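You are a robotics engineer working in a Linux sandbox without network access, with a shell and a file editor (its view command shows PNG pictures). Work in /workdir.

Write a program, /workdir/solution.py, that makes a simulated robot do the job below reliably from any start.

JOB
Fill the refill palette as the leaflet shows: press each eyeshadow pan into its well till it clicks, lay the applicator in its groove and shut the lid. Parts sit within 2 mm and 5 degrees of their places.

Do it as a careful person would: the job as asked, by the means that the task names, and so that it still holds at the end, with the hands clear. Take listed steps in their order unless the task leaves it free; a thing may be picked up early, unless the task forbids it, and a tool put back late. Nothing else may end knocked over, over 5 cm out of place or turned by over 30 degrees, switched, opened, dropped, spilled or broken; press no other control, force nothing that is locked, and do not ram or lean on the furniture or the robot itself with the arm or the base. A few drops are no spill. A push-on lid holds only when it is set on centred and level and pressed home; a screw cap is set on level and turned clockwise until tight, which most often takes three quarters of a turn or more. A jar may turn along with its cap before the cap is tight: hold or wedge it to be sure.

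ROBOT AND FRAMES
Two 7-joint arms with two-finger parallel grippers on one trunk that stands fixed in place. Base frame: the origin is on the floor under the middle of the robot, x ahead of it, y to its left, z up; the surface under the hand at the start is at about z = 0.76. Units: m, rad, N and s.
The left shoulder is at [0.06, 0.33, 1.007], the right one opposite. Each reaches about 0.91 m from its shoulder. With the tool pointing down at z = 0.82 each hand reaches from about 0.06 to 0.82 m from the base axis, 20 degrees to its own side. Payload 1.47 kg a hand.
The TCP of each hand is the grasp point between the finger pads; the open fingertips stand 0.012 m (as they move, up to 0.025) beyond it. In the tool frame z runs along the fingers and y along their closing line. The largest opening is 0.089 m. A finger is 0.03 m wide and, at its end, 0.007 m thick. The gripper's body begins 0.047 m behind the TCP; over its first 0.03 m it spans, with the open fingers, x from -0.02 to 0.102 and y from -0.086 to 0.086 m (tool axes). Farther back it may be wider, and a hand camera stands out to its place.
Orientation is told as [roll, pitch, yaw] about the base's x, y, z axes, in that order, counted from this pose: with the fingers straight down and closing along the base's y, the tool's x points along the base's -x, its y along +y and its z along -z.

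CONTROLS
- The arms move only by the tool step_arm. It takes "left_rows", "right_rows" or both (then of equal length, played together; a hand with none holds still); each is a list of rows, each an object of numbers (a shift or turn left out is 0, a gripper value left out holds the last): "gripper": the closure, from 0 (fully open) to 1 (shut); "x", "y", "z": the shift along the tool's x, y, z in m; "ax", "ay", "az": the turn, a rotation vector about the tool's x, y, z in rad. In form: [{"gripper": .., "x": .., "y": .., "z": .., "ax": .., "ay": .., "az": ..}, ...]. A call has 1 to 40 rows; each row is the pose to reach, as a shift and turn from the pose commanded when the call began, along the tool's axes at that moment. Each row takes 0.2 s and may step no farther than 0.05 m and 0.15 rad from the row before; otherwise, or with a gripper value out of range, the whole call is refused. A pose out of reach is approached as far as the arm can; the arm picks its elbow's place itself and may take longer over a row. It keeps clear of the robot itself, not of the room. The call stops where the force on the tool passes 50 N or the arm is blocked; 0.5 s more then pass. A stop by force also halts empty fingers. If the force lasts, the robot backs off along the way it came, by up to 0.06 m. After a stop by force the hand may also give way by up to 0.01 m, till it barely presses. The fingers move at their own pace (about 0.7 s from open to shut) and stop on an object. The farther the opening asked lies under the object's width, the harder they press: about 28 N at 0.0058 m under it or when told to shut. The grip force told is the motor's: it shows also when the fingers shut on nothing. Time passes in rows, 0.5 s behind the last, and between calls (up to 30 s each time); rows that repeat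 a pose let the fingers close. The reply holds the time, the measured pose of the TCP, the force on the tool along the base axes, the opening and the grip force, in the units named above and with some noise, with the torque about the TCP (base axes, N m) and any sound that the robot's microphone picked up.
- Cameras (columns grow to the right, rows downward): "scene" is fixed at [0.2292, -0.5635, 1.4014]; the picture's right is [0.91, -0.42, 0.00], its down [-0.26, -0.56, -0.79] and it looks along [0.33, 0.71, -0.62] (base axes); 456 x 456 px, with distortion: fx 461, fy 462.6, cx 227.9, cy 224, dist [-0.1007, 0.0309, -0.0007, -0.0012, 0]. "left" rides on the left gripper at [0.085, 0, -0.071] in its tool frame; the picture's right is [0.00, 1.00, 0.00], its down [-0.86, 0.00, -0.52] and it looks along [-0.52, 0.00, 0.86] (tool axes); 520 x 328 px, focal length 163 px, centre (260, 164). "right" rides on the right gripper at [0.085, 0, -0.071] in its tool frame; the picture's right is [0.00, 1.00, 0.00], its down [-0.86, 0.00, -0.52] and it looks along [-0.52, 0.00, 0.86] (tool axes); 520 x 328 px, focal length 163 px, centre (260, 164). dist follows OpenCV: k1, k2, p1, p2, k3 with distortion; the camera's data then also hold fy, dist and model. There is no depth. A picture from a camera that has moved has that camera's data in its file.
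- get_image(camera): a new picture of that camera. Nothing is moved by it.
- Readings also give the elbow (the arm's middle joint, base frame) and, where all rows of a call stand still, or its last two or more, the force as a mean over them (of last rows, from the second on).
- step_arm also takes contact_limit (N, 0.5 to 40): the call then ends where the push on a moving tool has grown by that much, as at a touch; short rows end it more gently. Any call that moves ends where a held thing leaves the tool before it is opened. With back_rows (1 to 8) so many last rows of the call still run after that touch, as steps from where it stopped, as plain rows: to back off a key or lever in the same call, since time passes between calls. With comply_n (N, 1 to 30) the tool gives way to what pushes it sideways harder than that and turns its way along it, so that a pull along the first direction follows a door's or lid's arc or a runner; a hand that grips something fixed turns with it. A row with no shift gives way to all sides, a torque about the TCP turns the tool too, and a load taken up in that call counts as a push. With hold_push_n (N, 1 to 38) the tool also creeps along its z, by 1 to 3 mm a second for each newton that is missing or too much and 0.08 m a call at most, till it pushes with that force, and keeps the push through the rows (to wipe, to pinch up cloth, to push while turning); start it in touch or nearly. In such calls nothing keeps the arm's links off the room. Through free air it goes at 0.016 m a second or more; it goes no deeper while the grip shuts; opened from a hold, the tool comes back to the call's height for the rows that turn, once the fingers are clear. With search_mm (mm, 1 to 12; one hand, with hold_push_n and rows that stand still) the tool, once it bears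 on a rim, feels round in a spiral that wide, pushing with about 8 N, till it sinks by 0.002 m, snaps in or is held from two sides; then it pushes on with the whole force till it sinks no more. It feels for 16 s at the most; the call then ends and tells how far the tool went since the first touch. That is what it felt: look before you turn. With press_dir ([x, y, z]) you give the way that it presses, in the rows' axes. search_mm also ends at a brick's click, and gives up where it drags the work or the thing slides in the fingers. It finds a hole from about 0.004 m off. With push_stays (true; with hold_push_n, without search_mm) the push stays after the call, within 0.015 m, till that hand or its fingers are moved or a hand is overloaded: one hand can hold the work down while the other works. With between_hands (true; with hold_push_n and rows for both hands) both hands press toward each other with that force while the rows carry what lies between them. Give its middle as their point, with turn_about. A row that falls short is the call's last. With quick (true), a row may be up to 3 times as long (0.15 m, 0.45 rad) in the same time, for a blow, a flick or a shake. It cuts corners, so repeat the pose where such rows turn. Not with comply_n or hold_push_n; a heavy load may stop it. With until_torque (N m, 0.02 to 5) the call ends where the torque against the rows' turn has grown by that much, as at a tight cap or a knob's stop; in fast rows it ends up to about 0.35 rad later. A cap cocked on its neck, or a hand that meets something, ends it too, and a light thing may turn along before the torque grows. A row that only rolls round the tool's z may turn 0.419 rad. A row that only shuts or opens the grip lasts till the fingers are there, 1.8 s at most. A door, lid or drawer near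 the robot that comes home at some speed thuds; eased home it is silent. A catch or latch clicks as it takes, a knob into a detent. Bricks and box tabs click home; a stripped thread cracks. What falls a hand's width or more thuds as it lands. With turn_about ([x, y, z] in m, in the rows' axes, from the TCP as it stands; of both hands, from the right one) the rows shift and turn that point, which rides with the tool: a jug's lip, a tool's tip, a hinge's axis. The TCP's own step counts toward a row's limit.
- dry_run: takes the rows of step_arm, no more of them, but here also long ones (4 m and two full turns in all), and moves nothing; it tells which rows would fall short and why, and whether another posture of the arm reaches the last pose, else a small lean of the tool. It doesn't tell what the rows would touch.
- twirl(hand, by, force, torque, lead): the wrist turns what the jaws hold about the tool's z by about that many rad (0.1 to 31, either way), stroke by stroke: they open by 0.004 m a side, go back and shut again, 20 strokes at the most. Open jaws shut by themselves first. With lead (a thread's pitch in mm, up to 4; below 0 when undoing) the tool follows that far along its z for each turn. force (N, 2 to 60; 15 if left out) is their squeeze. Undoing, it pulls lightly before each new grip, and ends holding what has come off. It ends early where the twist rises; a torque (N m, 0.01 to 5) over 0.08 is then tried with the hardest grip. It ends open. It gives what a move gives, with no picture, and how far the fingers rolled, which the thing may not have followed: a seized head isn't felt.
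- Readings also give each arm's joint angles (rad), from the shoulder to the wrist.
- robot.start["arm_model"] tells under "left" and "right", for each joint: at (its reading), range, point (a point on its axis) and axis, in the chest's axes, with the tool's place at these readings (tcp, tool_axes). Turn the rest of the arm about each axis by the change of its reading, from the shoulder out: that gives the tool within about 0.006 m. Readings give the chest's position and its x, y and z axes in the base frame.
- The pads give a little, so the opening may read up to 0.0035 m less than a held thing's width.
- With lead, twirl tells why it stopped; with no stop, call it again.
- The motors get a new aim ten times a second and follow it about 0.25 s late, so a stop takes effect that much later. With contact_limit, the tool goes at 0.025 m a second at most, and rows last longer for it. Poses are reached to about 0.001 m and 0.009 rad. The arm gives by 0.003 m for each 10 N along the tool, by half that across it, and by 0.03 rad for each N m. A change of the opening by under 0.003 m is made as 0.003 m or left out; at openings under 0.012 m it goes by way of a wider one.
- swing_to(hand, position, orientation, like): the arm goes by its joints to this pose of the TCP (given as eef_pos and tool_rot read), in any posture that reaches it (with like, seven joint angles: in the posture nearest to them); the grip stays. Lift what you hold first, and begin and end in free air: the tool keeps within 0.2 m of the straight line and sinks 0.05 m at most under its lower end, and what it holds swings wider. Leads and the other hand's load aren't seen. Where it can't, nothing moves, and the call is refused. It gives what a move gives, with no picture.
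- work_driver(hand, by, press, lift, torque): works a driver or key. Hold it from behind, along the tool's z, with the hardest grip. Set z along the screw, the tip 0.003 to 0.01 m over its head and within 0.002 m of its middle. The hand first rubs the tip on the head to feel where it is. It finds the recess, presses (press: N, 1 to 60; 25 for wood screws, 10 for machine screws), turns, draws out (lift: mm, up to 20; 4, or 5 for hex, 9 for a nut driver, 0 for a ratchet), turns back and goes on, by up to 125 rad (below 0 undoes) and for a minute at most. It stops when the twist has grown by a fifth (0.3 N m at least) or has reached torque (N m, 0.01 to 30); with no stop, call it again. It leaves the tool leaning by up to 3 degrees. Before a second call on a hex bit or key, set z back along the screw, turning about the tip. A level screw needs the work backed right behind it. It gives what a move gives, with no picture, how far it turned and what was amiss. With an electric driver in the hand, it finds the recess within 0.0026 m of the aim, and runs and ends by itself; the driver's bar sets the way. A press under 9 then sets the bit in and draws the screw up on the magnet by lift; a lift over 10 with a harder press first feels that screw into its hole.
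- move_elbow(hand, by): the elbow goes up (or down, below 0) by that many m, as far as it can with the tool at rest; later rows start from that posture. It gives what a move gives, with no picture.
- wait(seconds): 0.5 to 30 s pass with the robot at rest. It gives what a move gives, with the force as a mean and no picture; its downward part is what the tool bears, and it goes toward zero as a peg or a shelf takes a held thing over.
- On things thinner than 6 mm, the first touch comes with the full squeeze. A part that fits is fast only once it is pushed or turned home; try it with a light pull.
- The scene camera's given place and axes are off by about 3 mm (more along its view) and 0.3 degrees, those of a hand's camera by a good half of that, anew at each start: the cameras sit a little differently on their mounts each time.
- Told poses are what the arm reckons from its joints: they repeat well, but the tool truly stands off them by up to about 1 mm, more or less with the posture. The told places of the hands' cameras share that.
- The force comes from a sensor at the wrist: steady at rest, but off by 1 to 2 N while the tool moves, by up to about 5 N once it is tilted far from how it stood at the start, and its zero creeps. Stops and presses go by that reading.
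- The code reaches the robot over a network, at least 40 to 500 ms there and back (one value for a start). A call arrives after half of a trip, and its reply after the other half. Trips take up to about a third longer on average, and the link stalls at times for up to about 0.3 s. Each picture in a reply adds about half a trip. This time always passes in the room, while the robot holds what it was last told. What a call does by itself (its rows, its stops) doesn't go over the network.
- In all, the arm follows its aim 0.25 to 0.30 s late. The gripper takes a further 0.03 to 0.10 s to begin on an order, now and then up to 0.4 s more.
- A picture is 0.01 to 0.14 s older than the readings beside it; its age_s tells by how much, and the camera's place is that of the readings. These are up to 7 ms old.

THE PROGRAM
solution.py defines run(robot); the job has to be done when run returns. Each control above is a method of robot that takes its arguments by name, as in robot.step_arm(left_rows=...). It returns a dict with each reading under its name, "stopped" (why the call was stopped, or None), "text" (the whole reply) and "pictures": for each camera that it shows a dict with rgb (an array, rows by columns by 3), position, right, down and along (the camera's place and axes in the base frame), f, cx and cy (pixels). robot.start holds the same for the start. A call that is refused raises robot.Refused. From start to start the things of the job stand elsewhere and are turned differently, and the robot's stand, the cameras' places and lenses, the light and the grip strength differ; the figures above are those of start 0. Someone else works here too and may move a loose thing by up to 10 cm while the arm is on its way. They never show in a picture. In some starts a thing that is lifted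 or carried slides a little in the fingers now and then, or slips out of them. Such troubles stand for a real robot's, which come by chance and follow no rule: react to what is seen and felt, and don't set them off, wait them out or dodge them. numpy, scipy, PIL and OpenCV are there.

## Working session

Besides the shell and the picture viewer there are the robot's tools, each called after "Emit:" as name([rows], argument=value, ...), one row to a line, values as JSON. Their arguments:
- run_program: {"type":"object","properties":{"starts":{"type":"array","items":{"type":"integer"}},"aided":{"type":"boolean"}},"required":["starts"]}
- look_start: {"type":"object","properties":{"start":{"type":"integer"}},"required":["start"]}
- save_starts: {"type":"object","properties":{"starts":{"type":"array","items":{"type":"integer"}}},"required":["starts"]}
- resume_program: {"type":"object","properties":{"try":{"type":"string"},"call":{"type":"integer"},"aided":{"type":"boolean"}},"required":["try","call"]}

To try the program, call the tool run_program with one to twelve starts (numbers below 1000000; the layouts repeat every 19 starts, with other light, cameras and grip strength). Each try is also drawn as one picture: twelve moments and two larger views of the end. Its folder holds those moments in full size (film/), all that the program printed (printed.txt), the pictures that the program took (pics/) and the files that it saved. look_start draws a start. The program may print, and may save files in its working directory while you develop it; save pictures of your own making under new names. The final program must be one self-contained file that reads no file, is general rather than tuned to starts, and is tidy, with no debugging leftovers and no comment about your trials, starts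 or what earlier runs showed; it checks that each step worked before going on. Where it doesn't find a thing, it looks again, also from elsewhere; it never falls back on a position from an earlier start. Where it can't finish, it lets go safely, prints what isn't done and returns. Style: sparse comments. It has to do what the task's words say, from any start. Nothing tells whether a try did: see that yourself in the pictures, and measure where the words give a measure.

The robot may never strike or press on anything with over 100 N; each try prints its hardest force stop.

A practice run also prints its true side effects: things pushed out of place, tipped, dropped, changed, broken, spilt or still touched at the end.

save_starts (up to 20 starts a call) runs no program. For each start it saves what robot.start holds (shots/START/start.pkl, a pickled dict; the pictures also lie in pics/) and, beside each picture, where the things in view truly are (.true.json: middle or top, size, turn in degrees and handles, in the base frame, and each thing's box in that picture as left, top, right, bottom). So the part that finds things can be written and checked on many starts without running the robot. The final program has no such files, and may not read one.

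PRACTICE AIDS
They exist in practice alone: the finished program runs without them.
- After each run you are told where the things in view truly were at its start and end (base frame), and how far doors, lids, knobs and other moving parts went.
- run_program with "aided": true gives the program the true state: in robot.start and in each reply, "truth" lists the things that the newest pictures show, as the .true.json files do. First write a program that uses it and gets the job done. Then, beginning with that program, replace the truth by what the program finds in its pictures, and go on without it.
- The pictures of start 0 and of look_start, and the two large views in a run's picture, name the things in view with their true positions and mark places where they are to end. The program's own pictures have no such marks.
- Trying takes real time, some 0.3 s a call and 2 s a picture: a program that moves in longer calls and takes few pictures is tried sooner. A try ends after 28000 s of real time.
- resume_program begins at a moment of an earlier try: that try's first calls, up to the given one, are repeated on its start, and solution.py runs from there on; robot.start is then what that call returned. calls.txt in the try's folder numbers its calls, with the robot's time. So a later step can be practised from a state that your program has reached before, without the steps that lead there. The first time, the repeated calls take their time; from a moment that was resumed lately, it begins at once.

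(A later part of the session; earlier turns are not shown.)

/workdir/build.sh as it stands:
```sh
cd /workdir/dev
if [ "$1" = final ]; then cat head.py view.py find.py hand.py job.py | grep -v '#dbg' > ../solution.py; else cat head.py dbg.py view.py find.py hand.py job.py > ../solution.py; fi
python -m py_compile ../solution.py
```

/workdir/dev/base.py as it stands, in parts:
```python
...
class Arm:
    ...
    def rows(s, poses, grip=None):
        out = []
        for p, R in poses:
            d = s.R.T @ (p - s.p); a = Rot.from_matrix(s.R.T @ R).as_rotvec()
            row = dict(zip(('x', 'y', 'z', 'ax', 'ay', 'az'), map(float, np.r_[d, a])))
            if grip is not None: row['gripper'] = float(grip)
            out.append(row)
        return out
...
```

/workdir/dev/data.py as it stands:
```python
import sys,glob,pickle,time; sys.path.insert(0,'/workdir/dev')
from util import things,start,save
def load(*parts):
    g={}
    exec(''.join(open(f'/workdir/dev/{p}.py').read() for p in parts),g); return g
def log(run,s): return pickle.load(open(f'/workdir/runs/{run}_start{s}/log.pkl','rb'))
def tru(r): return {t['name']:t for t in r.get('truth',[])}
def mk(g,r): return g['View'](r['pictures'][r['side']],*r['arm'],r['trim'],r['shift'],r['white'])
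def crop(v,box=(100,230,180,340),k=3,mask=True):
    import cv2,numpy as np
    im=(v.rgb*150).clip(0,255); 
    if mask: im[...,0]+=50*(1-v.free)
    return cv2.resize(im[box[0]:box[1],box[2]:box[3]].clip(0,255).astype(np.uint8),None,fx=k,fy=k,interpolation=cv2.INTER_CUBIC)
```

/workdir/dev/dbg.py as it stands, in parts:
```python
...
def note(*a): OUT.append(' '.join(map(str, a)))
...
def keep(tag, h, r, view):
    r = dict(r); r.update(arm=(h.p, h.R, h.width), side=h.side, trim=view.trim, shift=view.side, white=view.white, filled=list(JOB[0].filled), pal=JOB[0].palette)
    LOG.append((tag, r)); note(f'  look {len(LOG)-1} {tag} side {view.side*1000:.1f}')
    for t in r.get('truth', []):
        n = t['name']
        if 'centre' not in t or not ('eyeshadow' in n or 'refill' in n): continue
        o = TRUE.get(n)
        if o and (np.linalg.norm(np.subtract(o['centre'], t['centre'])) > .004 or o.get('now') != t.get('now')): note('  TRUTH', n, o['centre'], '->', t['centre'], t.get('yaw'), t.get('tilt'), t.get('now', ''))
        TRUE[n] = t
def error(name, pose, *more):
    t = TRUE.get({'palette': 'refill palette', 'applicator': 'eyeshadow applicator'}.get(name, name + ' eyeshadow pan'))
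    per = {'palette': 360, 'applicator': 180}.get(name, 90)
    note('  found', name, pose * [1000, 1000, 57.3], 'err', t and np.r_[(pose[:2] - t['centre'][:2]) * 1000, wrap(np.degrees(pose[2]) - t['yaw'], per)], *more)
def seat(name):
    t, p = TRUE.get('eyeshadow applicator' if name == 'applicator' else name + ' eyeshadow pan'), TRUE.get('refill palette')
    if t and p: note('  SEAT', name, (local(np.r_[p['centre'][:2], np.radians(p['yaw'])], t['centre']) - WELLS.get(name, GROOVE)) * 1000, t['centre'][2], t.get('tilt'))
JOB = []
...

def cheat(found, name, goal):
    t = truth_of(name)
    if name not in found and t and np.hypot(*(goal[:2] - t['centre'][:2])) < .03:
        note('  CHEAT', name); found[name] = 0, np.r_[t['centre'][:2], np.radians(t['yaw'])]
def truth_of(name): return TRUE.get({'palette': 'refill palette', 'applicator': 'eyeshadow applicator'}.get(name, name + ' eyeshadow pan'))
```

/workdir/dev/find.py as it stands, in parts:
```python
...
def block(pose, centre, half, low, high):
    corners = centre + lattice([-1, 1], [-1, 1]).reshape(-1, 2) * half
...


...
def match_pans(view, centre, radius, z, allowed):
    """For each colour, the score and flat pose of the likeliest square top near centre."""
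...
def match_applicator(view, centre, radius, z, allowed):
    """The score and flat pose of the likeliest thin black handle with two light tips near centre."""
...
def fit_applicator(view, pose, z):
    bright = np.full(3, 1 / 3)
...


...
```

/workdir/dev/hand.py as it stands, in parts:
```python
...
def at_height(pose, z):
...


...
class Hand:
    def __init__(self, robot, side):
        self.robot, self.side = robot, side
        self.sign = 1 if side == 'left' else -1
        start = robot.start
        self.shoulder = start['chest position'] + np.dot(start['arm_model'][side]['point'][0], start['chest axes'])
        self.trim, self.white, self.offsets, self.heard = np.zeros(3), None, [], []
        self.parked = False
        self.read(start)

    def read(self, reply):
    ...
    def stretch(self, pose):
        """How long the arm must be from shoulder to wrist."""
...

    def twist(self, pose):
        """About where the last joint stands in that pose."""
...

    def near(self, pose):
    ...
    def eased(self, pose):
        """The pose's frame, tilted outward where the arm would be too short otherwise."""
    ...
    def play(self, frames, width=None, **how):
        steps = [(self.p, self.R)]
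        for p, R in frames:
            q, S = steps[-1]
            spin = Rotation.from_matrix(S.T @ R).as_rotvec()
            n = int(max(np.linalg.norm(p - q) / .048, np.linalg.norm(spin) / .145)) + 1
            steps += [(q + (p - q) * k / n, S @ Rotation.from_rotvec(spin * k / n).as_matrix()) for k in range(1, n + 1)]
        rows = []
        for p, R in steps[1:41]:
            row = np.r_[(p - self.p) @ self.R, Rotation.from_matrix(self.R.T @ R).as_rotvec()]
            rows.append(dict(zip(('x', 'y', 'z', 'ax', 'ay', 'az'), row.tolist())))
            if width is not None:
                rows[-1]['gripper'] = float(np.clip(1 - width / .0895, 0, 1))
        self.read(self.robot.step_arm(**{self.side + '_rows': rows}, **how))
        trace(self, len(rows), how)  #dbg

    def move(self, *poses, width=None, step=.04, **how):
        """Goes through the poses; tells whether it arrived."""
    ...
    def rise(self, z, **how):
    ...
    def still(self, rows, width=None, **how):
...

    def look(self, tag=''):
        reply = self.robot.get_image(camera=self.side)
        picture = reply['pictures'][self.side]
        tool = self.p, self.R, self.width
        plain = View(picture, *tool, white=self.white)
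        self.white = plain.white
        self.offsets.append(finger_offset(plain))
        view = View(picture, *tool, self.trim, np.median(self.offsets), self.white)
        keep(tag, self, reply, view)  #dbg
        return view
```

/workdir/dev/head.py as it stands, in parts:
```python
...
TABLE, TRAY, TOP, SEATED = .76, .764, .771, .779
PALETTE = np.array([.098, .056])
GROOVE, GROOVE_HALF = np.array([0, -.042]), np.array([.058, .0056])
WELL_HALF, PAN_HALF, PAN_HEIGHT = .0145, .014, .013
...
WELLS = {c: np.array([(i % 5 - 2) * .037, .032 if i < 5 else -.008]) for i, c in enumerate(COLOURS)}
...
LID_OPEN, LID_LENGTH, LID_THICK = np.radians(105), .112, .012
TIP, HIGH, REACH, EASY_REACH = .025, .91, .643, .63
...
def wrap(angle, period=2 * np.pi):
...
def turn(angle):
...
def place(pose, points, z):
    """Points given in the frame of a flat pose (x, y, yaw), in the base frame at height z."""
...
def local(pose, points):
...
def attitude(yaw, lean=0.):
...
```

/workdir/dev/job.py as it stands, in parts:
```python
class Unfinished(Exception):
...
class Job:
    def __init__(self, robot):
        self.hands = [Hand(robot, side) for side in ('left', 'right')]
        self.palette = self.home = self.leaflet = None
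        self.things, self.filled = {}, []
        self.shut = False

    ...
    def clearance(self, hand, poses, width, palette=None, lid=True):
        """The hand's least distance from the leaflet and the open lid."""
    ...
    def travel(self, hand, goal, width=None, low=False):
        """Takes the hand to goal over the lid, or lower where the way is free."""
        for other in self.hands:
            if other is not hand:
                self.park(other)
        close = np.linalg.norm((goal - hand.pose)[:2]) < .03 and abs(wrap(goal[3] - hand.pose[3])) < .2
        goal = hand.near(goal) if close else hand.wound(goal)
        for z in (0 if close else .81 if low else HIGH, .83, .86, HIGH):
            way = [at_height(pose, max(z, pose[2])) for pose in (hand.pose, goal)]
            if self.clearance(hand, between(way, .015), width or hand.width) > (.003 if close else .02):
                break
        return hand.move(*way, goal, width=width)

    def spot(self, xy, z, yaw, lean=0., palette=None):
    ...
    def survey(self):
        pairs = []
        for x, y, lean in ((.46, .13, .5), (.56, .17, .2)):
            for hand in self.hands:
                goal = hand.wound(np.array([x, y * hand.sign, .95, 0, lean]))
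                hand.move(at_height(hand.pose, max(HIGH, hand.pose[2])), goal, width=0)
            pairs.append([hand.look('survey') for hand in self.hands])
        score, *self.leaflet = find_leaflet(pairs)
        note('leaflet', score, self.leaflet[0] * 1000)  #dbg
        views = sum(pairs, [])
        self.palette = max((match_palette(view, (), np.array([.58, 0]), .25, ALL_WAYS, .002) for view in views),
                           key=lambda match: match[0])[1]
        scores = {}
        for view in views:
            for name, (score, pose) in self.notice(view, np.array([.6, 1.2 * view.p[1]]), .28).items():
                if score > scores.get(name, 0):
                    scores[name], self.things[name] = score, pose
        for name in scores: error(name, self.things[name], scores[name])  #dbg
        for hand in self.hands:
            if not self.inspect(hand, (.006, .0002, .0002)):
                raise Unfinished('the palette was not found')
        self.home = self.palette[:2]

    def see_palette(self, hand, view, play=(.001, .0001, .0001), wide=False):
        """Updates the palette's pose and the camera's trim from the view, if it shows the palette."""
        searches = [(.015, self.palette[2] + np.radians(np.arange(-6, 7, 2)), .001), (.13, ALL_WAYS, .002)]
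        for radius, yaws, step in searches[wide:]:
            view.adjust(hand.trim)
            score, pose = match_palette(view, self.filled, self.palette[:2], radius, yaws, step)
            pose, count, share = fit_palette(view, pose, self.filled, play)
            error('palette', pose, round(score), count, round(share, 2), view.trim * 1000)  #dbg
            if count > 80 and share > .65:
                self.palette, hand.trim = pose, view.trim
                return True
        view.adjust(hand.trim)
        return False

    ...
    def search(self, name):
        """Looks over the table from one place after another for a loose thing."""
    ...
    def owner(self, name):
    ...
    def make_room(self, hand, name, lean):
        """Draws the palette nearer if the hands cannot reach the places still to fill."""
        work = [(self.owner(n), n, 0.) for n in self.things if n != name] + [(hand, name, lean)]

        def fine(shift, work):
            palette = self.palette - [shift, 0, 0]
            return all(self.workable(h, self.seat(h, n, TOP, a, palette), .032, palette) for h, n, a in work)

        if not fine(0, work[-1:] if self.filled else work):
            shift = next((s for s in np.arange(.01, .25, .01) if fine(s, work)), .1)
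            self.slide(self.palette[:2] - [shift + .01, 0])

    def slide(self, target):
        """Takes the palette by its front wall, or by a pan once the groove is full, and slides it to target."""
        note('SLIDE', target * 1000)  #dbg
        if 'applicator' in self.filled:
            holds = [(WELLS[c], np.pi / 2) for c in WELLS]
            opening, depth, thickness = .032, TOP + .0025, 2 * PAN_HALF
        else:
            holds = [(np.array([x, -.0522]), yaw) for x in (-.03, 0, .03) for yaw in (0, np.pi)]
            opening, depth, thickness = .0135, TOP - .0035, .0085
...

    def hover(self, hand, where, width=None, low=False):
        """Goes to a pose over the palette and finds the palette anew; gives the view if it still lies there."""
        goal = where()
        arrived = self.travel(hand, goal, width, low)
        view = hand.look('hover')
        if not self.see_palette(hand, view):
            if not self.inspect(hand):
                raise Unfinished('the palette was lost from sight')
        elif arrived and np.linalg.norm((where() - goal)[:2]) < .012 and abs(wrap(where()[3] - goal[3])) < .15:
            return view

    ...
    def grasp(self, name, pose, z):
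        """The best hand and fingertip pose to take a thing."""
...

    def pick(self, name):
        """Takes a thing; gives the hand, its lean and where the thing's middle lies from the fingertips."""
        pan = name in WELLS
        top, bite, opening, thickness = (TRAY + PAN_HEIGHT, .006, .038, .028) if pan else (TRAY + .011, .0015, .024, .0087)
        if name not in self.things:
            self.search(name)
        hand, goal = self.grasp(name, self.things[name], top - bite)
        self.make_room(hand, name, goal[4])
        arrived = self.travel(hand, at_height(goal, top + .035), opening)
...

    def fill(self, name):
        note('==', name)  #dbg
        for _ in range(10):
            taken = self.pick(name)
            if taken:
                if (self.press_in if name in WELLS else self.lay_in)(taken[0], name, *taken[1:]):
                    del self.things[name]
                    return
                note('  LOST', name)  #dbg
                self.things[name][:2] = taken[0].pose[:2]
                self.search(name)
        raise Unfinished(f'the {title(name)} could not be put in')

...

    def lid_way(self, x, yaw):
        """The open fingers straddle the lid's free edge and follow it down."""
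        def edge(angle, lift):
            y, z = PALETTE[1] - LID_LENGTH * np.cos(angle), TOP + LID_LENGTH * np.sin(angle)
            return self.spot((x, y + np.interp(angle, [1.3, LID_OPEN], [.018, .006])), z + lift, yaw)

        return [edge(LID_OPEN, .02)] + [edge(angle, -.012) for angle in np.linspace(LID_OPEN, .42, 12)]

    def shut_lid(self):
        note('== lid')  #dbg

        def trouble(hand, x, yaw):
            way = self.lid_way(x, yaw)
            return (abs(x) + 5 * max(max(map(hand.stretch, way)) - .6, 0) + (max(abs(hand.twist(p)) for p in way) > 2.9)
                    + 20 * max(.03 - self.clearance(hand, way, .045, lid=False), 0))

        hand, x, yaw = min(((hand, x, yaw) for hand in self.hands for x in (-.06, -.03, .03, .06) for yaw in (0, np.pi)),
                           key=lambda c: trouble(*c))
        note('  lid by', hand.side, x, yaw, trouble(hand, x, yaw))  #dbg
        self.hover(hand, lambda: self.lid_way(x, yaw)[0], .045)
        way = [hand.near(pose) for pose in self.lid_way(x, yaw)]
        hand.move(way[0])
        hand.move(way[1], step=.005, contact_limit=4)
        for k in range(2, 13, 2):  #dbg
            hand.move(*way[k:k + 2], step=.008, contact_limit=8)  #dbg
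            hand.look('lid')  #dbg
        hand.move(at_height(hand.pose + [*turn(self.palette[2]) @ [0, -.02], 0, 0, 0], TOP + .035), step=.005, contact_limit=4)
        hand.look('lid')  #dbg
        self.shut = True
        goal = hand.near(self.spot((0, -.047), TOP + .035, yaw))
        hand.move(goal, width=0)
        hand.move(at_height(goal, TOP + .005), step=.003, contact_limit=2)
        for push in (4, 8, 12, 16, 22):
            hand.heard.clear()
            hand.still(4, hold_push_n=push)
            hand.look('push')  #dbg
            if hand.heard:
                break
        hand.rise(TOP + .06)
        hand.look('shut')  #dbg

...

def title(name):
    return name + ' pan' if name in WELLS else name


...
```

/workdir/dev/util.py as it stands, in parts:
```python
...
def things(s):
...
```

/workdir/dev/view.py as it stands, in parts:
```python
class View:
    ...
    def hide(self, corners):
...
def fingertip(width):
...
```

```bash
cd /workdir && python - <<'E'
p='dev/hand.py'; s=open(p).read()
s=s.replace('''        for p, R in steps[1:41]:
            row = np.r_[(p - self.p) @ self.R, Rotation.from_matrix(self.R.T @ R).as_rotvec()]
            rows.append(dict(zip(('x', 'y', 'z', 'ax', 'ay', 'az'), row.tolist())))
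            if width is not None:
                rows[-1]['gripper'] = float(np.clip(1 - width / .0895, 0, 1))
''','''        for p, R in steps[1:41]:
            row = np.r_[(p - self.p) @ self.R, Rotation.from_matrix(self.R.T @ R).as_rotvec()]
            rows.append(dict(zip(('x', 'y', 'z', 'ax', 'ay', 'az'), row.tolist())))
        if width is not None:
            for row, opening in zip(rows, np.resize(width, len(rows))):
                row['gripper'] = float(np.clip(1 - opening / .0895, 0, 1))
''')
s=s.replace('''    def look(self, tag=''):''','''    def push(self, force):
        """Presses down; the line slants toward the shoulder, since the arm gives outward under load."""
        inward = (self.shoulder - self.p) * [1, 1, 0]
        way = .22 * inward / np.linalg.norm(inward) - [0, 0, 1]
        self.play([(self.p + depth * way, self.R) for depth in np.arange(1, 17) * .002], contact_limit=force)

    def look(self, tag=''):''')
open(p,'w').write(s)

p='dev/job.py'; s=open(p).read()
s=s.replace("if count > 80 and share > .65:","if score > 350 and count > 120 and share > .55:")
a=s.index('    def slide(self'); b=s.index('    def hover(')
s=s[:a]+'''    def slide(self, shift):
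        """Takes the palette by its front wall and slides it."""
        note('SLIDE', shift * 1000)  #dbg
        depth, opening = TOP - .0035, .0135

        def trouble(hand, xy, yaw):
            ends = [self.spot(xy, depth, yaw, palette=self.palette + [*k * shift, 0]) for k in (0, 1)]
            return (abs(xy[0]) + 20 * max(max(map(hand.stretch, ends)) - .61, 0)
                    + (max(abs(hand.twist(pose)) for pose in ends) > 2.95)
                    + 20 * max(.025 - self.clearance(hand, ends, opening, lid=False), 0))

        for _ in range(4):
            hand, xy, yaw = min(((hand, (x, -.0522), yaw) for hand in self.hands for x in (-.03, 0, .03)
                                 for yaw in (0, np.pi)), key=lambda hold: trouble(*hold))
            if not self.hover(hand, lambda: self.spot(xy, TOP + .025, yaw), opening):
                continue
            goal = hand.near(self.spot(xy, depth, yaw))
            hand.move(at_height(goal, TOP + .011), step=.01)
            if hand.move(goal, step=.004, contact_limit=4) or hand.pose[2] < depth + .0015:
                hand.still(1, 0)
                if abs(hand.width - .0085) < .003:
                    start = hand.pose
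                    hand.move(start + [*shift, 0, 0, 0], step=.008, contact_limit=10)
                    went = (hand.pose - start)[:2]
                    self.palette, self.drawn, shift = self.palette + [*went, 0], self.drawn + went, shift - went
                hand.still(3, hand.width + .004)
            hand.rise(TOP + .025, step=.01)
            if self.see_palette(hand, hand.look('slid')) and np.linalg.norm(shift) < .008:
                return
        raise Unfinished('the palette could not be slid')

'''+s[b:]
s=s.replace("self.slide(self.palette[:2] - [shift + .01, 0])","self.slide(np.array([-shift - .01, 0]))")
s=s.replace("        self.home = self.palette[:2]\n","").replace("self.palette = self.home = self.leaflet = None","self.palette = self.leaflet = None\n        self.drawn = np.zeros(2)")
s=s.replace("work = [(self.owner(n), n, 0.) for n in self.things if n != name] + [(hand, name, lean)]","work = [(self.owner(n), n, 0.) for n in self.things if n != name and n in WELLS] + [(hand, name, lean)]")

s=s.replace('''        view = hand.look('hover')
        if not''','''        view = hand.look('hover')
        if hand.load is not None:
            view.hide(hand.p + hand.load @ hand.R.T)
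        if not''')

a=s.index('    def pick(self'); b=s.index('    def fill(self')
s=s[:a]+'''    def locate(self, view, name, near, z):
        """The flat pose of a thing close by, were it at height z."""
        if name in WELLS:
            score, pose = match_pans(view, near[:2], .06, z, self.allowed)[name]
        else:
            score, pose = match_applicator(view, near[:2], .04, z, self.allowed)
        if score > .25:
            pose, count, share = (fit_pan if name in WELLS else fit_applicator)(view, pose, z)
            error(name, pose, round(score, 2), count, round(share, 2))  #dbg
            return pose
        return cheat(name, near)  #dbg

    def pick(self, name):
        """Takes a thing; gives the hand, its lean and where the thing's middle lies from the fingertips."""
        pan = name in WELLS
        height, bite, opening, thickness = (PAN_HEIGHT, .006, .038, .028) if pan else (.0045, .0015, .024, .0087)
        levels = np.array([TABLE, TRAY, TOP, SEATED]) + height
        z = levels[1 if pan else 2]
        if name not in self.things:
            self.search(name)
        hand, goal = self.grasp(name, self.things[name], z - bite)
        self.make_room(hand, name, goal[4])
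        aside = max(([*turn(goal[3]) @ [0, y], .05, 0, 0] for y in (-.04, .04)),
                    key=lambda step: min(self.clearance(hand, [goal + step], opening), .02) - hand.stretch(goal + step) / 10)
        places, slants = [], []
        for station in (goal + aside, at_height(goal, z + .035)):
            arrived = self.travel(hand, station, opening)
            view = hand.look('above ' + name)
            pose = self.locate(view, name, self.things[name], z)
            if pose is None:
                return self.search(name)
            self.things[name] = pose
            places.append(pose[:2])
            slants.append((view.p[:2] - pose[:2]) / (view.p[2] - z))
        parallax = slants[1] - slants[0]
        top = z + (places[0] - places[1]) @ parallax / (parallax @ parallax)
        note('  HEIGHT', name, round(top * 1000, 1), truth_of(name))  #dbg
        level = levels[abs(levels - top).argmin()]
        top = level if abs(level - top) < .0025 else top
        pose[:2] += slants[1] * (top - z)
        askew = wrap(pose[2] - goal[3], np.pi / 2 if pan else np.pi)
        if not arrived or np.linalg.norm(pose[:2] - goal[:2]) > .015 or abs(askew) > .25 or not TABLE < top < .8:
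            return None
        goal[:4] = *pose[:2], goal[2] + top - z, goal[3] + askew
        if abs(hand.twist(goal)) > 3:
            goal[3] -= askew
        goal = hand.near(goal)
        hand.move(at_height(goal, top + .006), step=.01)
        hand.move(goal, step=.004, contact_limit=5)
        if hand.pose[2] < goal[2] + .002:
            hand.still(1, 0)
            if abs(hand.width - thickness) < .003:
                hand.look('gripped ' + name)  #dbg
                held = (np.r_[pose[:2], top] - hand.pose[:3]) @ hand.R * [1, 0, 1]
                note('  HELD', name, held * 1000)  #dbg
                half, low, high = ((PAN_HALF, PAN_HALF), 0, PAN_HEIGHT) if pan else ((.056, .005), -.005, .005)
                hand.load = held + block(np.zeros(3), 0, half, TIP + low, TIP + high)
                return hand, goal[4], held
            hand.still(3, opening)
        hand.rise(top + .02, step=.01)

    def press_in(self, hand, colour, lean, held):
        def proud():
            return (hand.pose[:3] + hand.R @ held)[2] - SEATED

        for _ in range(4):
            view = self.hover(hand, lambda: self.seat(hand, colour, TOP + .023, lean), low=True)
            if hand.width < .02:
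                return False
            if view:
                inhand(hand, colour, held)  #dbg
                goal = hand.near(self.seat(hand, colour, SEATED, lean))
                goal[:3] -= attitude(*goal[3:]) @ held
                hand.move(at_height(goal, goal[2] + .015), at_height(goal, goal[2] + .007), step=.004)
                hand.heard.clear()
                hand.move(goal, step=.002, contact_limit=3)
                note('  touch', round(proud() * 1000, 1), (goal - hand.pose)[:3] @ hand.R * 1000)  #dbg
                hand.push(20)
                if not hand.heard and proud() > .0028:
                    hand.still(9, hold_push_n=24, search_mm=4, press_dir=(-hand.R[2]).tolist())
                if not hand.heard and proud() < .0028:
                    hand.push(27)
                note('  PRESS', colour, hand.side, round(proud() * 1000, 1), hand.heard)  #dbg
                if hand.heard or proud() < .0028:
                    hand.still(3, .0315)
                    hand.load = None
                    hand.rise(TOP + .03, step=.01)
                    view = hand.look('seated ' + colour)
                    seat(colour)  #dbg
                    self.filled.append(colour)
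                    self.see_palette(hand, view)
                    return True
                hand.rise(TOP + .023, step=.01)
        raise Unfinished(f'the {colour} pan did not go into its well')

    def lay_in(self, hand, name, lean, held):
        for _ in range(4):
            view = self.hover(hand, lambda: self.seat(hand, name, TOP + .025), low=True)
            if hand.width < .005:
                return False
            if view:
                inhand(hand, name, held)  #dbg
                goal = hand.near(self.seat(hand, name, TOP + .0005))
                goal[:2] -= (attitude(*goal[3:]) @ held)[:2]
                hand.move(at_height(goal, TOP + .014), at_height(goal, TOP + .009), step=.004)
                hand.move(goal, step=.002, contact_limit=3)
                hand.still(4, hand.width + .005)
                hand.load = None
                hand.rise(TOP + .05, step=.01)
                view = hand.look('laid')
                seat(name)  #dbg
                self.filled.append(name)
                self.see_palette(hand, view)
                pose, count, share = fit_applicator(view, np.r_[place(self.palette, GROOVE, 0)[:2], self.palette[2]], TOP - .0005)
                error(name, pose, count, share, (local(self.palette, pose) - GROOVE) * 1000)  #dbg
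                return True
        raise Unfinished('the applicator did not go into its groove')

'''+s[b:]
s=s.replace("""                note('  LOST', name)  #dbg
""","""                note('  LOST', name)  #dbg
                taken[0].load = None
""")

a=s.index('    def lid_way(self'); b=s.index('def title(')
s=s[:a]+'''    def lid_way(self, x, yaw):
        """Poses and openings in which the fingers straddle the lid's free edge and follow it down."""
        angles = np.linspace(LID_OPEN, .3, 32)
        widths = np.interp(angles, [.3, .5, .8], [.085, .06, .04])
        ys = PALETTE[1] - LID_LENGTH * np.cos(angles) - np.interp(angles, [1.1, LID_OPEN], [0, .014]) + widths / 2
        zs = TOP + LID_LENGTH * np.sin(angles) - np.interp(angles, [.3, .8], [.008, .014]) + fingertip(widths) - TIP
        return [self.spot((x, y), z, yaw) for y, z in zip(ys, zs)], widths

    def shut_lid(self):
        note('== lid')  #dbg

        def trouble(hand, x, yaw):
            way = self.lid_way(x, yaw)[0]
            return (abs(x) + 5 * max(max(map(hand.stretch, way)) - .6, 0) + (max(abs(hand.twist(p)) for p in way) > 2.9)
                    + 20 * max(.03 - self.clearance(hand, way, .06, lid=False), 0))

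        hand, x, yaw = min(((hand, x, yaw) for hand in self.hands for x in (-.06, -.035, .035, .06) for yaw in (0, np.pi)),
                           key=lambda c: trouble(*c))
        note('  lid by', hand.side, x, yaw, trouble(hand, x, yaw))  #dbg
        self.travel(hand, at_height(self.lid_way(x, yaw)[0][0], HIGH), .04)
        way, widths = self.lid_way(x, yaw)
        hand.move(hand.near(way[0]), step=.005, contact_limit=4)
        for k in range(0, 32, 8):  #dbg
            hand.play([hand.eased(pose) for pose in way[k:k + 8]], widths[k:k + 8], contact_limit=8)
            hand.look('lid')  #dbg
        hand.move(hand.pose + [*turn(self.palette[2]) @ [0, -.012], 0, 0, 0], step=.002, contact_limit=4)
        hand.rise(TOP + .05)
        hand.look('lid')  #dbg
        self.shut = True
        goal = hand.near(self.spot((0, -.05), TOP + .04, yaw))
        hand.move(goal, width=0)
        hand.move(at_height(goal, TOP + .005), step=.003, contact_limit=2)
        hand.heard.clear()
        for push in (4, 8, 12, 16, 22):
            hand.push(push)
            hand.look('push')  #dbg
            if hand.heard:
                break
        hand.rise(TOP + .06)
        hand.look('shut')  #dbg

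    def work(self):
        self.survey()
        for colour in WELLS:
            self.fill(colour)
        away = np.linalg.norm(self.drawn)
        if away > .035:
            self.slide(self.drawn * (.025 / away - 1))
        self.fill('applicator')
        self.shut_lid()


'''+s[b:]
open(p,'w').write(s)

p='dev/hand.py'; s=open(p).read()
s=s.replace("        self.parked = False\n        self.read(start)","        self.parked, self.load = False, None\n        self.read(start)")
open(p,'w').write(s)

p='dev/dbg.py'; s=open(p).read()
a=s.index('def cheat'); b=s.index('def truth_of')
s=s[:a]+'''def cheat(name, goal):
    t = truth_of(name)
    if t and np.hypot(*(goal[:2] - t['centre'][:2])) < .03:
        note('  CHEAT', name); return np.r_[t['centre'][:2], np.radians(t['yaw'])]
def inhand(hand, name, held):
    t = truth_of(name)
    if t: note('  INHAND', name, ((t['centre'] - hand.pose[:3]) @ hand.R - held - [0, 0, .0065 * (name in WELLS)]) * 1000, 'tilt', t.get('tilt'))
'''+s[b:]
s=s.replace("""        if o and (np.linalg.norm(np.subtract(o['centre'], t['centre'])) > .004 or o.get('now') != t.get('now')): note(""","""        if o and (np.linalg.norm(np.subtract(o['centre'], t['centre'])) > .004 or o.get('now') != t.get('now')) and (h.load is None or np.linalg.norm(t['centre'] - h.pose[:3]) > .02) and np.linalg.norm(np.subtract(o['centre'], t['centre'])[:2]) + abs(o['centre'][2] - t['centre'][2]) * (o['centre'][2] < .785) + ('lid' in n) > .004: note(""")
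s=s.replace("filled=list(JOB[0].filled), pal=JOB[0].palette)","filled=list(JOB[0].filled), pal=JOB[0].palette, load=h.load, leaflet=JOB[0].leaflet)")
open(p,'w').write(s)
E
sed -i 's/        close = np.linalg.norm((goal - hand.pose)\[:2\]) < .03 and/        close = np.linalg.norm((goal - hand.pose)[:2]) < .045 and/' dev/job.py
sh build.sh
```

```text
(no output)
```

Emit:
run_program(starts=[31,32], aided=true)

```text
start 31: the program ran to its end; ended at 94 s after 45 calls; force stops 0; side effects: ey cream is still touched; picture: runs/012_start31/film.png
truly, at the start (base frame, m): refill palette middle [0.638, -0.014, 0.765], turned -102.0 degrees; eyeshadow applicator middle [0.61, 0.204, 0.775], turned -80.0 degrees; cream eyeshadow pan middle [0.717, -0.232, 0.77], turned -87.0 degrees; yellow eyeshadow pan middle [0.65, 0.242, 0.77], turned -69.0 degrees; orange eyeshadow pan middle [0.663, -0.261, 0.77], turned -94.0 degrees; red eyeshadow pan middle [0.698, 0.276, 0.77], turned -90.0 degrees; pink eyeshadow pan middle [0.717, -0.287, 0.77], turned -80.0 degrees; green eyeshadow pan middle [0.718, -0.177, 0.77], turned -94.0 degrees; teal eyeshadow pan middle [0.708, 0.222, 0.77], turned -83.0 degrees; blue eyeshadow pan middle [0.664, -0.201, 0.77], turned -101.0 degrees; purple eyeshadow pan middle [0.66, 0.183, 0.77], turned -90.0 degrees; brown eyeshadow pan middle [0.718, 0.168, 0.77], turned -76.0 degrees; right refill tray middle [0.669, -0.231, 0.765], turned -91.0 degrees; stopwatch lanyard middle [0.633, -0.389, 0.763]; little powder bowl middle [0.66, 0.46, 0.776], turned -90.0 degrees; whistle middle [0.639, -0.416, 0.769], turned -100.0 degrees
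truly, at the end (base frame, m): refill palette middle [0.587, -0.014, 0.765], turned -101.0 degrees; eyeshadow applicator middle [0.61, 0.204, 0.775], turned -80.0 degrees; cream eyeshadow pan middle [0.379, -0.418, 0.949], turned 176.0 degrees; yellow eyeshadow pan middle [0.65, 0.242, 0.77], turned -69.0 degrees; orange eyeshadow pan middle [0.663, -0.261, 0.77], turned -94.0 degrees; red eyeshadow pan middle [0.698, 0.276, 0.77], turned -90.0 degrees; pink eyeshadow pan middle [0.717, -0.287, 0.77], turned -80.0 degrees; green eyeshadow pan middle [0.718, -0.177, 0.77], turned -94.0 degrees; teal eyeshadow pan middle [0.708, 0.222, 0.77], turned -83.0 degrees; blue eyeshadow pan middle [0.664, -0.201, 0.77], turned -101.0 degrees; purple eyeshadow pan middle [0.66, 0.183, 0.77], turned -90.0 degrees; brown eyeshadow pan middle [0.718, 0.168, 0.77], turned -76.0 degrees; stopwatch lanyard middle [0.624, -0.46, 0.762]; stopwatch lanyard middle [0.628, -0.452, 0.763]; stopwatch lanyard middle [0.633, -0.389, 0.763]; whistle middle [0.639, -0.416, 0.769], turned -100.0 degrees
truly, parts that move: refill palette lid turns from 0 (shut) to 105 (open) degrees: 105 at the start, 105 to 105 on the way, 105 at the end; stopwatch reset button slides from 0 (shut) to 2 (open) mm: -0 at the start, -0 to -0 on the way, -0 at the end
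not finished: the cream pan did not go into its well

start 32: the program ran to its end; ended at 421 s after 220 calls; force stops 0; side effects: none; picture: runs/012_start32/film.png
truly, at the start (base frame, m): refill palette middle [0.517, -0.01, 0.765], turned -102.0 degrees; eyeshadow applicator middle [0.527, 0.222, 0.775], turned -83.0 degrees; cream eyeshadow pan middle [0.609, -0.249, 0.77], turned -91.0 degrees; yellow eyeshadow pan middle [0.569, 0.258, 0.77], turned -72.0 degrees; orange eyeshadow pan middle [0.553, -0.275, 0.77], turned -98.0 degrees; red eyeshadow pan middle [0.62, 0.289, 0.77], turned -93.0 degrees; pink eyeshadow pan middle [0.605, -0.304, 0.77], turned -84.0 degrees; green eyeshadow pan middle [0.613, -0.194, 0.77], turned -98.0 degrees; teal eyeshadow pan middle [0.626, 0.235, 0.77], turned -86.0 degrees; blue eyeshadow pan middle [0.558, -0.215, 0.77], turned -105.0 degrees; purple eyeshadow pan middle [0.577, 0.198, 0.77], turned -93.0 degrees; brown eyeshadow pan middle [0.633, 0.18, 0.77], turned -79.0 degrees; right refill tray middle [0.561, -0.245, 0.765], turned -94.0 degrees; knotted lanyard hank middle [0.568, -0.382, 0.767], turned -98.0 degrees; stopwatch lanyard middle [0.533, -0.389, 0.763]; refill palette lid middle [0.596, -0.026, 0.823], turned to 105.0 degrees (shut 0.0, open 105.0)
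truly, at the end (base frame, m): refill palette middle [0.516, -0.004, 0.765], turned -102.0 degrees; eyeshadow applicator middle [0.475, 0.005, 0.77], turned -102.0 degrees; cream eyeshadow pan middle [0.563, 0.061, 0.773], turned -103.0 degrees; yellow eyeshadow pan middle [0.555, 0.025, 0.773], turned -102.0 degrees; orange eyeshadow pan middle [0.548, -0.011, 0.773], turned -102.0 degrees; red eyeshadow pan middle [0.54, -0.047, 0.773], turned 168.0 degrees; pink eyeshadow pan middle [0.532, -0.083, 0.773], turned -12.0 degrees; green eyeshadow pan middle [0.524, 0.07, 0.773], turned 168.0 degrees; teal eyeshadow pan middle [0.516, 0.034, 0.773], turned -102.0 degrees; blue eyeshadow pan middle [0.509, -0.002, 0.773], turned -102.0 degrees; purple eyeshadow pan middle [0.501, -0.039, 0.773], turned -102.0 degrees; brown eyeshadow pan middle [0.493, -0.075, 0.773], turned -102.0 degrees; stopwatch lanyard middle [0.524, -0.46, 0.762]; stopwatch lanyard middle [0.528, -0.452, 0.763]; whistle middle [0.539, -0.416, 0.769], turned -100.0 degrees; stopwatch lanyard middle [0.533, -0.389, 0.763]
truly, parts that move: refill palette lid turns from 0 (shut) to 105 (open) degrees: 105 at the start, -0 to 105 on the way, -0 at the end
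done
```

```bash
cd /workdir && sed -n '/== cream/,$p' runs/012_start31/trace.txt | cut -c1-230 | head -70
```

```text
== cream
SLIDE [-50.   0.]
    r t52.0 n15 [ 380.  -419.   950.3] y-80.4 l-0.2 j-1.50 f[0.2 0.5 0.1] w0.0  
    l t57.8 n24 [563.6  44.4 913.8] y-122.5 l0.0 j-1.56 f[-0.1 -0.1 -0.3] w12.7  
    l t59.7 n7 [587.7  -2.  795.8] y-101.7 l-0.0 j-1.97 f[ 0.2  0.1 -0.4] w12.7  
  look 6 hover side 1.8
  found palette [638.1 -12.1 258.4] err [0.1 1.9 0.4] 550 549 0.92 [-1.4  0.   0. ]
    l t61.2 n3 [587.4  -2.5 782.5] y-101.7 l-0.0 j-1.97 f[ 0.1  0.  -0.1] w12.7  
    l t62.8 n5 [587.   -0.9 767. ] y-101.7 l-0.0 j-1.97 f[-0.4  0.1 -0.1] w12.7 {'contact_limit': 4} 
    l t63.7 n1 [587.3  -0.8 767.2] y-101.7 l-0.0 j-1.97 f[0.2 0.1 0. ] w8.4  
    l t66.5 n8 [536.9  -1.4 767.3] y-101.5 l-0.0 j-2.02 f[0.4 0.1 0.2] w8.4 {'contact_limit': 10} 
    l t67.9 n3 [537.   -1.4 767.3] y-101.5 l-0.0 j-2.02 f[ 0.2 -0.1  0. ] w11.9  
    l t69.3 n4 [536.9  -1.2 796.5] y-101.5 l-0.0 j-2.02 f[ 0.   0.2 -0.2] w11.9  
  look 7 slid side 1.7
  TRUTH refill palette [0.638, -0.014, 0.765] -> [0.587, -0.014, 0.765] -101.0 0 
  TRUTH refill palette lid [0.716, -0.03, 0.823] -> [0.666, -0.03, 0.823] None None 105.0
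  found palette [587.3 -12.3 258.6] err [ 0.3  1.7 -0.5] 531 563 0.94 [-1.1  0.   0. ]
    l t73.3 n16 [379.8 420.2 949. ] y-51.6 l0.4 j-2.09 f[ 0.2 -0.1 -0.6] w11.9  
    r t77.3 n17 [ 719.1 -272.2  821.6] y0.1 l0.1 j-2.66 f[0.  0.2 0.1] w38.1  
  look 8 above cream side 2.4
  found cream [ 717.9 -231.3    3.5] err [0.9 0.7 0.5] 0.59 71 0.97
    r t79.1 n5 [ 718.6 -232.1  812.4] y0.1 l-0.0 j-2.61 f[0.1 0.1 0. ] w38.1  
  look 9 above cream side 2.2
  found cream [ 718.1 -231.1    4. ] err [1.1 0.9 1. ] 0.48 57 0.71
  HEIGHT cream 776.6 {'name': 'cream eyeshadow pan', 'centre': [0.717, -0.232, 0.77], 'size': [0.028, 0.028, 0.013], 'yaw': -87.0, 'tilt': 0, 'foot_top_z': [0.764, 0.777]}
    r t80.7 n4 [ 718.1 -230.6  782.3] y0.1 l-0.0 j-2.59 f[ 0.   0.1 -0.1] w38.1  
    r t82.0 n4 [ 718.3 -231.4  771.7] y-0.4 l-0.0 j-2.58 f[0.1 0.1 0.2] w38.1 {'contact_limit': 5} 
    r t83.2 n1 [ 718.2 -231.3  771.6] y-0.4 l-0.0 j-2.58 f[0.  0.2 0.1] w28.1  
  look 10 gripped cream side 2.3
  HELD cream [ 0.1  0.  -5.4]
    r t86.0 n16 [656.5 -26.8 910.2] y-8.4 l-0.1 j-2.11 f[-0.1  0.5 -0.3] w28.1  right hand out of reach, approached as far as the arm can: row 10 (row 10: joint 1 at its end (1 is at the shoulder); short by 0.011 m and 0.0 rad)
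  look 11 hover side 2.3
  found palette [587.7 -14.  258.6] err [ 0.7 -0.  -0.4] 730 712 0.92 [-0.6  0.   0. ]
    r t87.3 n8 [657.4 -29.5 910. ] y-8.9 l0.2 j-2.10 f[-0.3  0.7  0. ] w28.1  right hand out of reach, approached as far as the arm can: row 2 (row 2: joint 1 at its end (1 is at the shoulder); short by 0.029 m and 0.017 rad)
  look 12 hover side 2.3
  found palette [587.7 -14.1 258.6] err [ 0.7 -0.1 -0.4] 729 721 0.93 [-0.7  0.   0. ]
    r t88.5 n8 [656.4 -27.3 909.6] y-8.8 l0.2 j-2.10 f[ 0.1  0.2 -0.1] w28.1  right hand out of reach, approached as far as the arm can: row 2 (row 2: joint 1 at its end (1 is at the shoulder); short by 0.025 m and 0.017 rad)
  look 13 hover side 2.2
  found palette [587.6 -14.1 258.6] err [ 0.6 -0.1 -0.4] 735 728 0.94 [-0.9  0.   0. ]
    r t89.7 n8 [655.5 -26.2 909.9] y-8.7 l0.1 j-2.09 f[0. 0. 0.] w28.1  right hand out of reach, approached as far as the arm can: row 2 (row 2: joint 1 at its end (1 is at the shoulder); short by 0.027 m and 0.017 rad)
  look 14 hover side 2.2
  found palette [587.7 -14.1 258.5] err [ 0.7 -0.1 -0.5] 732 718 0.93 [-0.6  0.   0. ]
```

```bash
cd /workdir && grep -E "^==|PRESS|SEAT|touch|INHAND|CHEAT|LOST|TRUTH" runs/012_start32/trace.txt | cut -c1-150 | paste -sd' ' | sed 's/==/\n==/g' | tr -s ' '; grep HEIGHT runs/012_start32/trace.txt | cut -c1-28 | paste -sd' '; sed -n '/== lid/,$p' runs/012_start32/trace.txt | cut -c1-200
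```

```text
== cream INHAND cream [-0.3 -0.2 -0.2] tilt 1 touch 1.3 [ 0. -0.3 1.3] PRESS cream right -0.1 ['heard: snap'] SEAT cream [-0.1 -0.7] 0.773 0 
== yellow INHAND yellow [ 2.9 1.3 -0.5] tilt 1 touch 1.2 [-0.1 0.3 1.2] PRESS yellow left -0.1 ['heard: snap'] TRUTH yellow eyeshadow pan [0.551, 0.021, 0.794] -> [0.556, 0.021, 0.773] -102.0 0 SEAT yellow [-0.5 -0.1] 0.773 0 
== orange INHAND orange [-0.1 0.3 -0.6] tilt 1 touch 1.2 [ 0. -0. 1.2] PRESS orange right 0.2 ['heard: snap'] SEAT orange [-0.8 0.5] 0.773 0 
== red INHAND red [ 2.1 0.3 -0.3] tilt 0 touch 1.3 [0.2 0.1 1.3] PRESS red left 0.0 ['heard: snap'] SEAT red [-0.7 -0.8] 0.773 0 
== pink INHAND pink [-0.1 -0.6 -0.5] tilt 0 touch 3.6 [ 0.7 -0.3 3.6] PRESS pink right 0.1 ['heard: snap'] SEAT pink [-0.1 0.1] 0.773 0 
== green INHAND green [ 0.1 0.4 -0.7] tilt 0 touch 1.0 [ 0.6 -0.1 1. ] PRESS green right -0.1 ['heard: snap'] SEAT green [ 0.2 -0.5] 0.773 0 
== teal INHAND teal [ 2.1 0.6 -0.1] tilt 1 touch 3.3 [0.4 0.3 3.3] PRESS teal left 0.1 ['heard: snap'] SEAT teal [-0.2 0.1] 0.773 0 
== blue INHAND blue [ 0.7 0.6 -0.1] tilt 1 touch 1.1 [ 0.4 -0.1 1.1] PRESS blue right -0.6 ['heard: snap'] SEAT blue [ 0.7 -0. ] 0.773 0 
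== purple INHAND purple [2.1 0.2 0.2] tilt 0 touch 3.5 [ 0.1 -0. 3.5] l t324.9 n9 [502.6 -40.5 774. ] y-12.1 l-0.3 j2.57 f[-0.8 -0.2 0.8] w28.1 {'hold_push_n': 24, 'search_mm': 4, 'press_dir': [0.004999979166692708, PRESS purple left 0.1 ['heard: snap'] TRUTH refill palette lid [0.595, -0.022, 0.823] -> [0.595, -0.022, 0.823] None None 104.9 SEAT purple [0.4 0.6] 0.773 0 
== brown INHAND brown [ 2.7 0.9 -0.4] tilt 0 touch 1.2 [0.1 0.4 1.2] PRESS brown left -0.1 ['heard: snap'] TRUTH refill palette lid [0.595, -0.022, 0.823] -> [0.595, -0.021, 0.823] None None 105.0 SEAT brown [0.2 0.3] 0.773 0 
== applicator INHAND applicator [ 1. -0.2 0.2] tilt 0 SEAT applicator [-0.3 0. ] 0.77 0 
== lid TRUTH refill palette lid [0.595, -0.021, 0.823] -> [0.586, -0.019, 0.826] None None 95.8 TRUTH refill palette lid [0.586, -0.019, 0.826] -> [0.564, -0.014, 0.828] None None 73.3 TRUTH refill palette lid [0.564, -0.014, 0.828] -> [0.54, -0.009, 0.819] None None 46.2 TRUTH refill palette lid [0.54, -0.009, 0.819] -> [0.525, -0.006, 0.804] None None 25.3 TRUTH refill palette lid [0.525, -0.006, 0.804] -> [0.522, -0.005, 0.798] None None 17.9 TRUTH refill palette lid [0.522, -0.005, 0.798] -> [0.516, -0.004, 0.781] None None -0.0
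  HEIGHT cream 775.7 {'name'   HEIGHT yellow 776.5 {'name   HEIGHT orange 777.3 {'name   HEIGHT red 775.9 {'name':    HEIGHT pink 778.8 {'name':   HEIGHT green 775.0 {'name'   HEIGHT teal 776.8 {'name':   HEIGHT blue 777.0 {'name':   HEIGHT purple 777.3 {'name   HEIGHT brown 778.1 {'name'   HEIGHT applicator 776.2 {'
== lid
  lid by left -0.035 0 0.035
    l t387.5 n26 [597.1  12.1 911.1] y-122.8 l-0.3 j-1.44 f[-1.1 -0.4 -0.4] w40.2  
    l t389.3 n5 [612.6  12.8 909.9] y-102.1 l0.2 j-1.77 f[-0.7 -0.5 -0.6] w40.2  
    l t392.4 n11 [612.7  12.9 863.8] y-102.1 l-0.1 j-1.76 f[-0.7 -0.8 -0.4] w40.2 {'contact_limit': 4} 
    l t394.8 n8 [582.4  18.1 868.2] y-102.1 l-0.1 j-1.78 f[-0.1 -0.7 -0.5] w40.2 {'contact_limit': 8} 
  look 61 lid side 0.2
  TRUTH refill palette lid [0.595, -0.021, 0.823] -> [0.586, -0.019, 0.826] None None 95.8
    l t397.8 n8 [547.   27.  854.9] y-102.2 l0.2 j-1.80 f[-0.7 -0.5 -0.8] w40.2 {'contact_limit': 8} 
  look 62 lid side 0.1
  TRUTH refill palette lid [0.586, -0.019, 0.826] -> [0.564, -0.014, 0.828] None None 73.3
    l t400.8 n8 [517.2  32.5 828.7] y-102.2 l-0.1 j-1.82 f[-0.8 -0.4 -0.3] w46.4 {'contact_limit': 8} 
  look 63 lid side 0.1
  TRUTH refill palette lid [0.564, -0.014, 0.828] -> [0.54, -0.009, 0.819] None None 46.2
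    l t404.0 n8 [515.9  33.3 783.9] y-102.2 l-0.0 j-1.78 f[-1.  -0.8  0.7] w84.2 {'contact_limit': 8} 
  look 64 lid side 0.1
  TRUTH refill palette lid [0.54, -0.009, 0.819] -> [0.525, -0.006, 0.804] None None 25.3
    l t406.7 n7 [504.2  35.7 784. ] y-102.2 l-0.0 j-1.79 f[-0.8 -0.7 -0.2] w84.2 {'contact_limit': 4} 
    l t407.9 n2 [504.5  35.6 821.2] y-102.2 l0.1 j-1.82 f[-0.8 -0.5 -0.2] w84.2  
  look 65 lid side 0.2
  TRUTH refill palette lid [0.525, -0.006, 0.804] -> [0.522, -0.005, 0.798] None None 17.9
    l t409.9 n3 [467.1   8.2 810.9] y-102.1 l0.1 j-1.92 f[-0.9 -0.4 -0.3] w0.0  
    l t411.7 n13 [467.1   7.8 802.5] y-102.0 l0.1 j-1.91 f[-0.8 -0.7 -0.6] w0.0 {'contact_limit': 2} stopped in row 5 (left hand): the force on the tool changed by as much as was asked; the commanded 
    l t414.9 n16 [465.3  10.2 783.3] y-102.0 l0.1 j-1.90 f[-1.2 -0.4  0.1] w0.0 {'contact_limit': 4} heard: click | stopped in row 12 (left hand): the force on the tool changed by as much as was asked
  look 66 push side 0.1
  TRUTH refill palette lid [0.522, -0.005, 0.798] -> [0.516, -0.004, 0.781] None None -0.0
    l t416.8 n3 [465.1  10.4 831.1] y-102.0 l-0.0 j-1.93 f[-0.8 -0.6 -0.4] w0.0  
  look 67 shut side 0.1
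```

```bash
cd /workdir && cat > t1.py <<'E'
import sys; sys.path.insert(0,'dev')
from data import *
s=start(0)
for side in('left','right'):
    m=s['arm_model'][side]
    for k in m: print(side,k,m[k])
E
python t1.py; sed -n '1,60p' runs/012_start31/calls.txt | tail -16; sed -n '1,/== cream/p' runs/012_start31/trace.txt | grep -E "^    r" | cut -c1-200; grep -c "out of reach" runs/*/trace.txt
```

```text
left at [1.20899, -0.49515, -0.70337, 2.16159, -0.31922, 1.37968, -2.51135]
left range [[-3.05433, 3.05433], [-2.02458, 2.05949], [-3.05433, 3.05433], [-0.05236, 3.15905], [-3.05433, 3.05433], [-1.65806, 3.10669], [-3.05433, 3.05433]]
left point [[0.06, 0.33, 0.0], [0.06, 0.33, 0.0], [0.0107, 0.4602, 0.2578], [0.0549, 0.4393, 0.2768], [0.3522, 0.2525, 0.2844], [0.3522, 0.2525, 0.2844], [0.4137, 0.2077, 0.1874]]
left axis [[0.0, 0.0, -1.0], [0.9353, 0.3539, 0.0], [0.1682, -0.4445, -0.8799], [0.5119, 0.8022, -0.3074], [-0.7933, 0.5787, 0.1891], [0.5895, 0.8078, 0.0009], [-0.0013, -0.0002, 1.0]]
left slides [False, False, False, False, False, False, False]
left tcp [0.4139, 0.2077, 0.0376]
left tool_axes [[-1.0, 0.0002, -0.0013], [0.0002, 1.0, 0.0002], [0.0013, 0.0002, -1.0]]
right at [0.9999, -0.4667, -0.35046, 2.07258, -0.15516, 1.51285, -2.44835]
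right range [[-3.05433, 3.05433], [-2.02458, 2.05949], [-3.05433, 3.05433], [-0.05236, 3.15905], [-3.05433, 3.05433], [-1.65806, 3.10669], [-3.05433, 3.05433]]
right point [[0.06, -0.33, 0.0], [0.06, -0.33, 0.0], [-0.0112, -0.4409, 0.2617], [0.0277, -0.4136, 0.2839], [0.3018, -0.2013, 0.3401], [0.3018, -0.2013, 0.3401], [0.3601, -0.1528, 0.243]]
right axis [[0.0, 0.0, 1.0], [-0.8414, 0.5404, 0.0], [-0.2431, -0.3786, 0.8931], [-0.6247, 0.7655, 0.1544], [0.7676, 0.6383, -0.0591], [-0.6394, 0.7689, 0.0002], [-0.001, -0.0005, -1.0]]
right slides [False, False, False, False, False, False, False]
right tcp [0.3599, -0.1529, 0.0932]
right tool_axes [[-1.0, -0.0005, 0.001], [-0.0005, 1.0, -0.0005], [-0.001, -0.0005, -1.0]]
30 77.4 s get_image
31 79.1 s step_arm
32 79.2 s get_image
33 80.7 s step_arm
34 82.0 s step_arm
35 83.2 s step_arm
36 83.3 s get_image
37 86.0 s step_arm
38 86.1 s get_image
39 87.3 s step_arm
40 87.4 s get_image
41 88.5 s step_arm
42 88.6 s get_image
43 89.7 s step_arm
44 89.8 s get_image
45 93.7 s step_arm
    r t15.6 n7 [ 460.  -129.5  949.6] y0.0 l28.7 j-1.96 f[ 0.  -0.2 -0.4] w0.0  
    r t19.0 n5 [ 559.8 -170.1  950.6] y-0.1 l11.6 j-2.84 f[-0.2  0.4 -0.1] w0.0  
    r t37.0 n15 [ 380.  -420.2  949.5] y-85.8 l-0.0 j-1.42 f[ 0.   0.3 -0.3] w0.0  
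    r t47.7 n16 [657.5 -13.  909.7] y5.7 l-0.0 j-2.96 f[0.2 0.1 0.3] w0.0  
runs/010_start30/trace.txt:0
runs/011_start30/trace.txt:0
runs/012_start31/trace.txt:4
runs/012_start32/trace.txt:0
```

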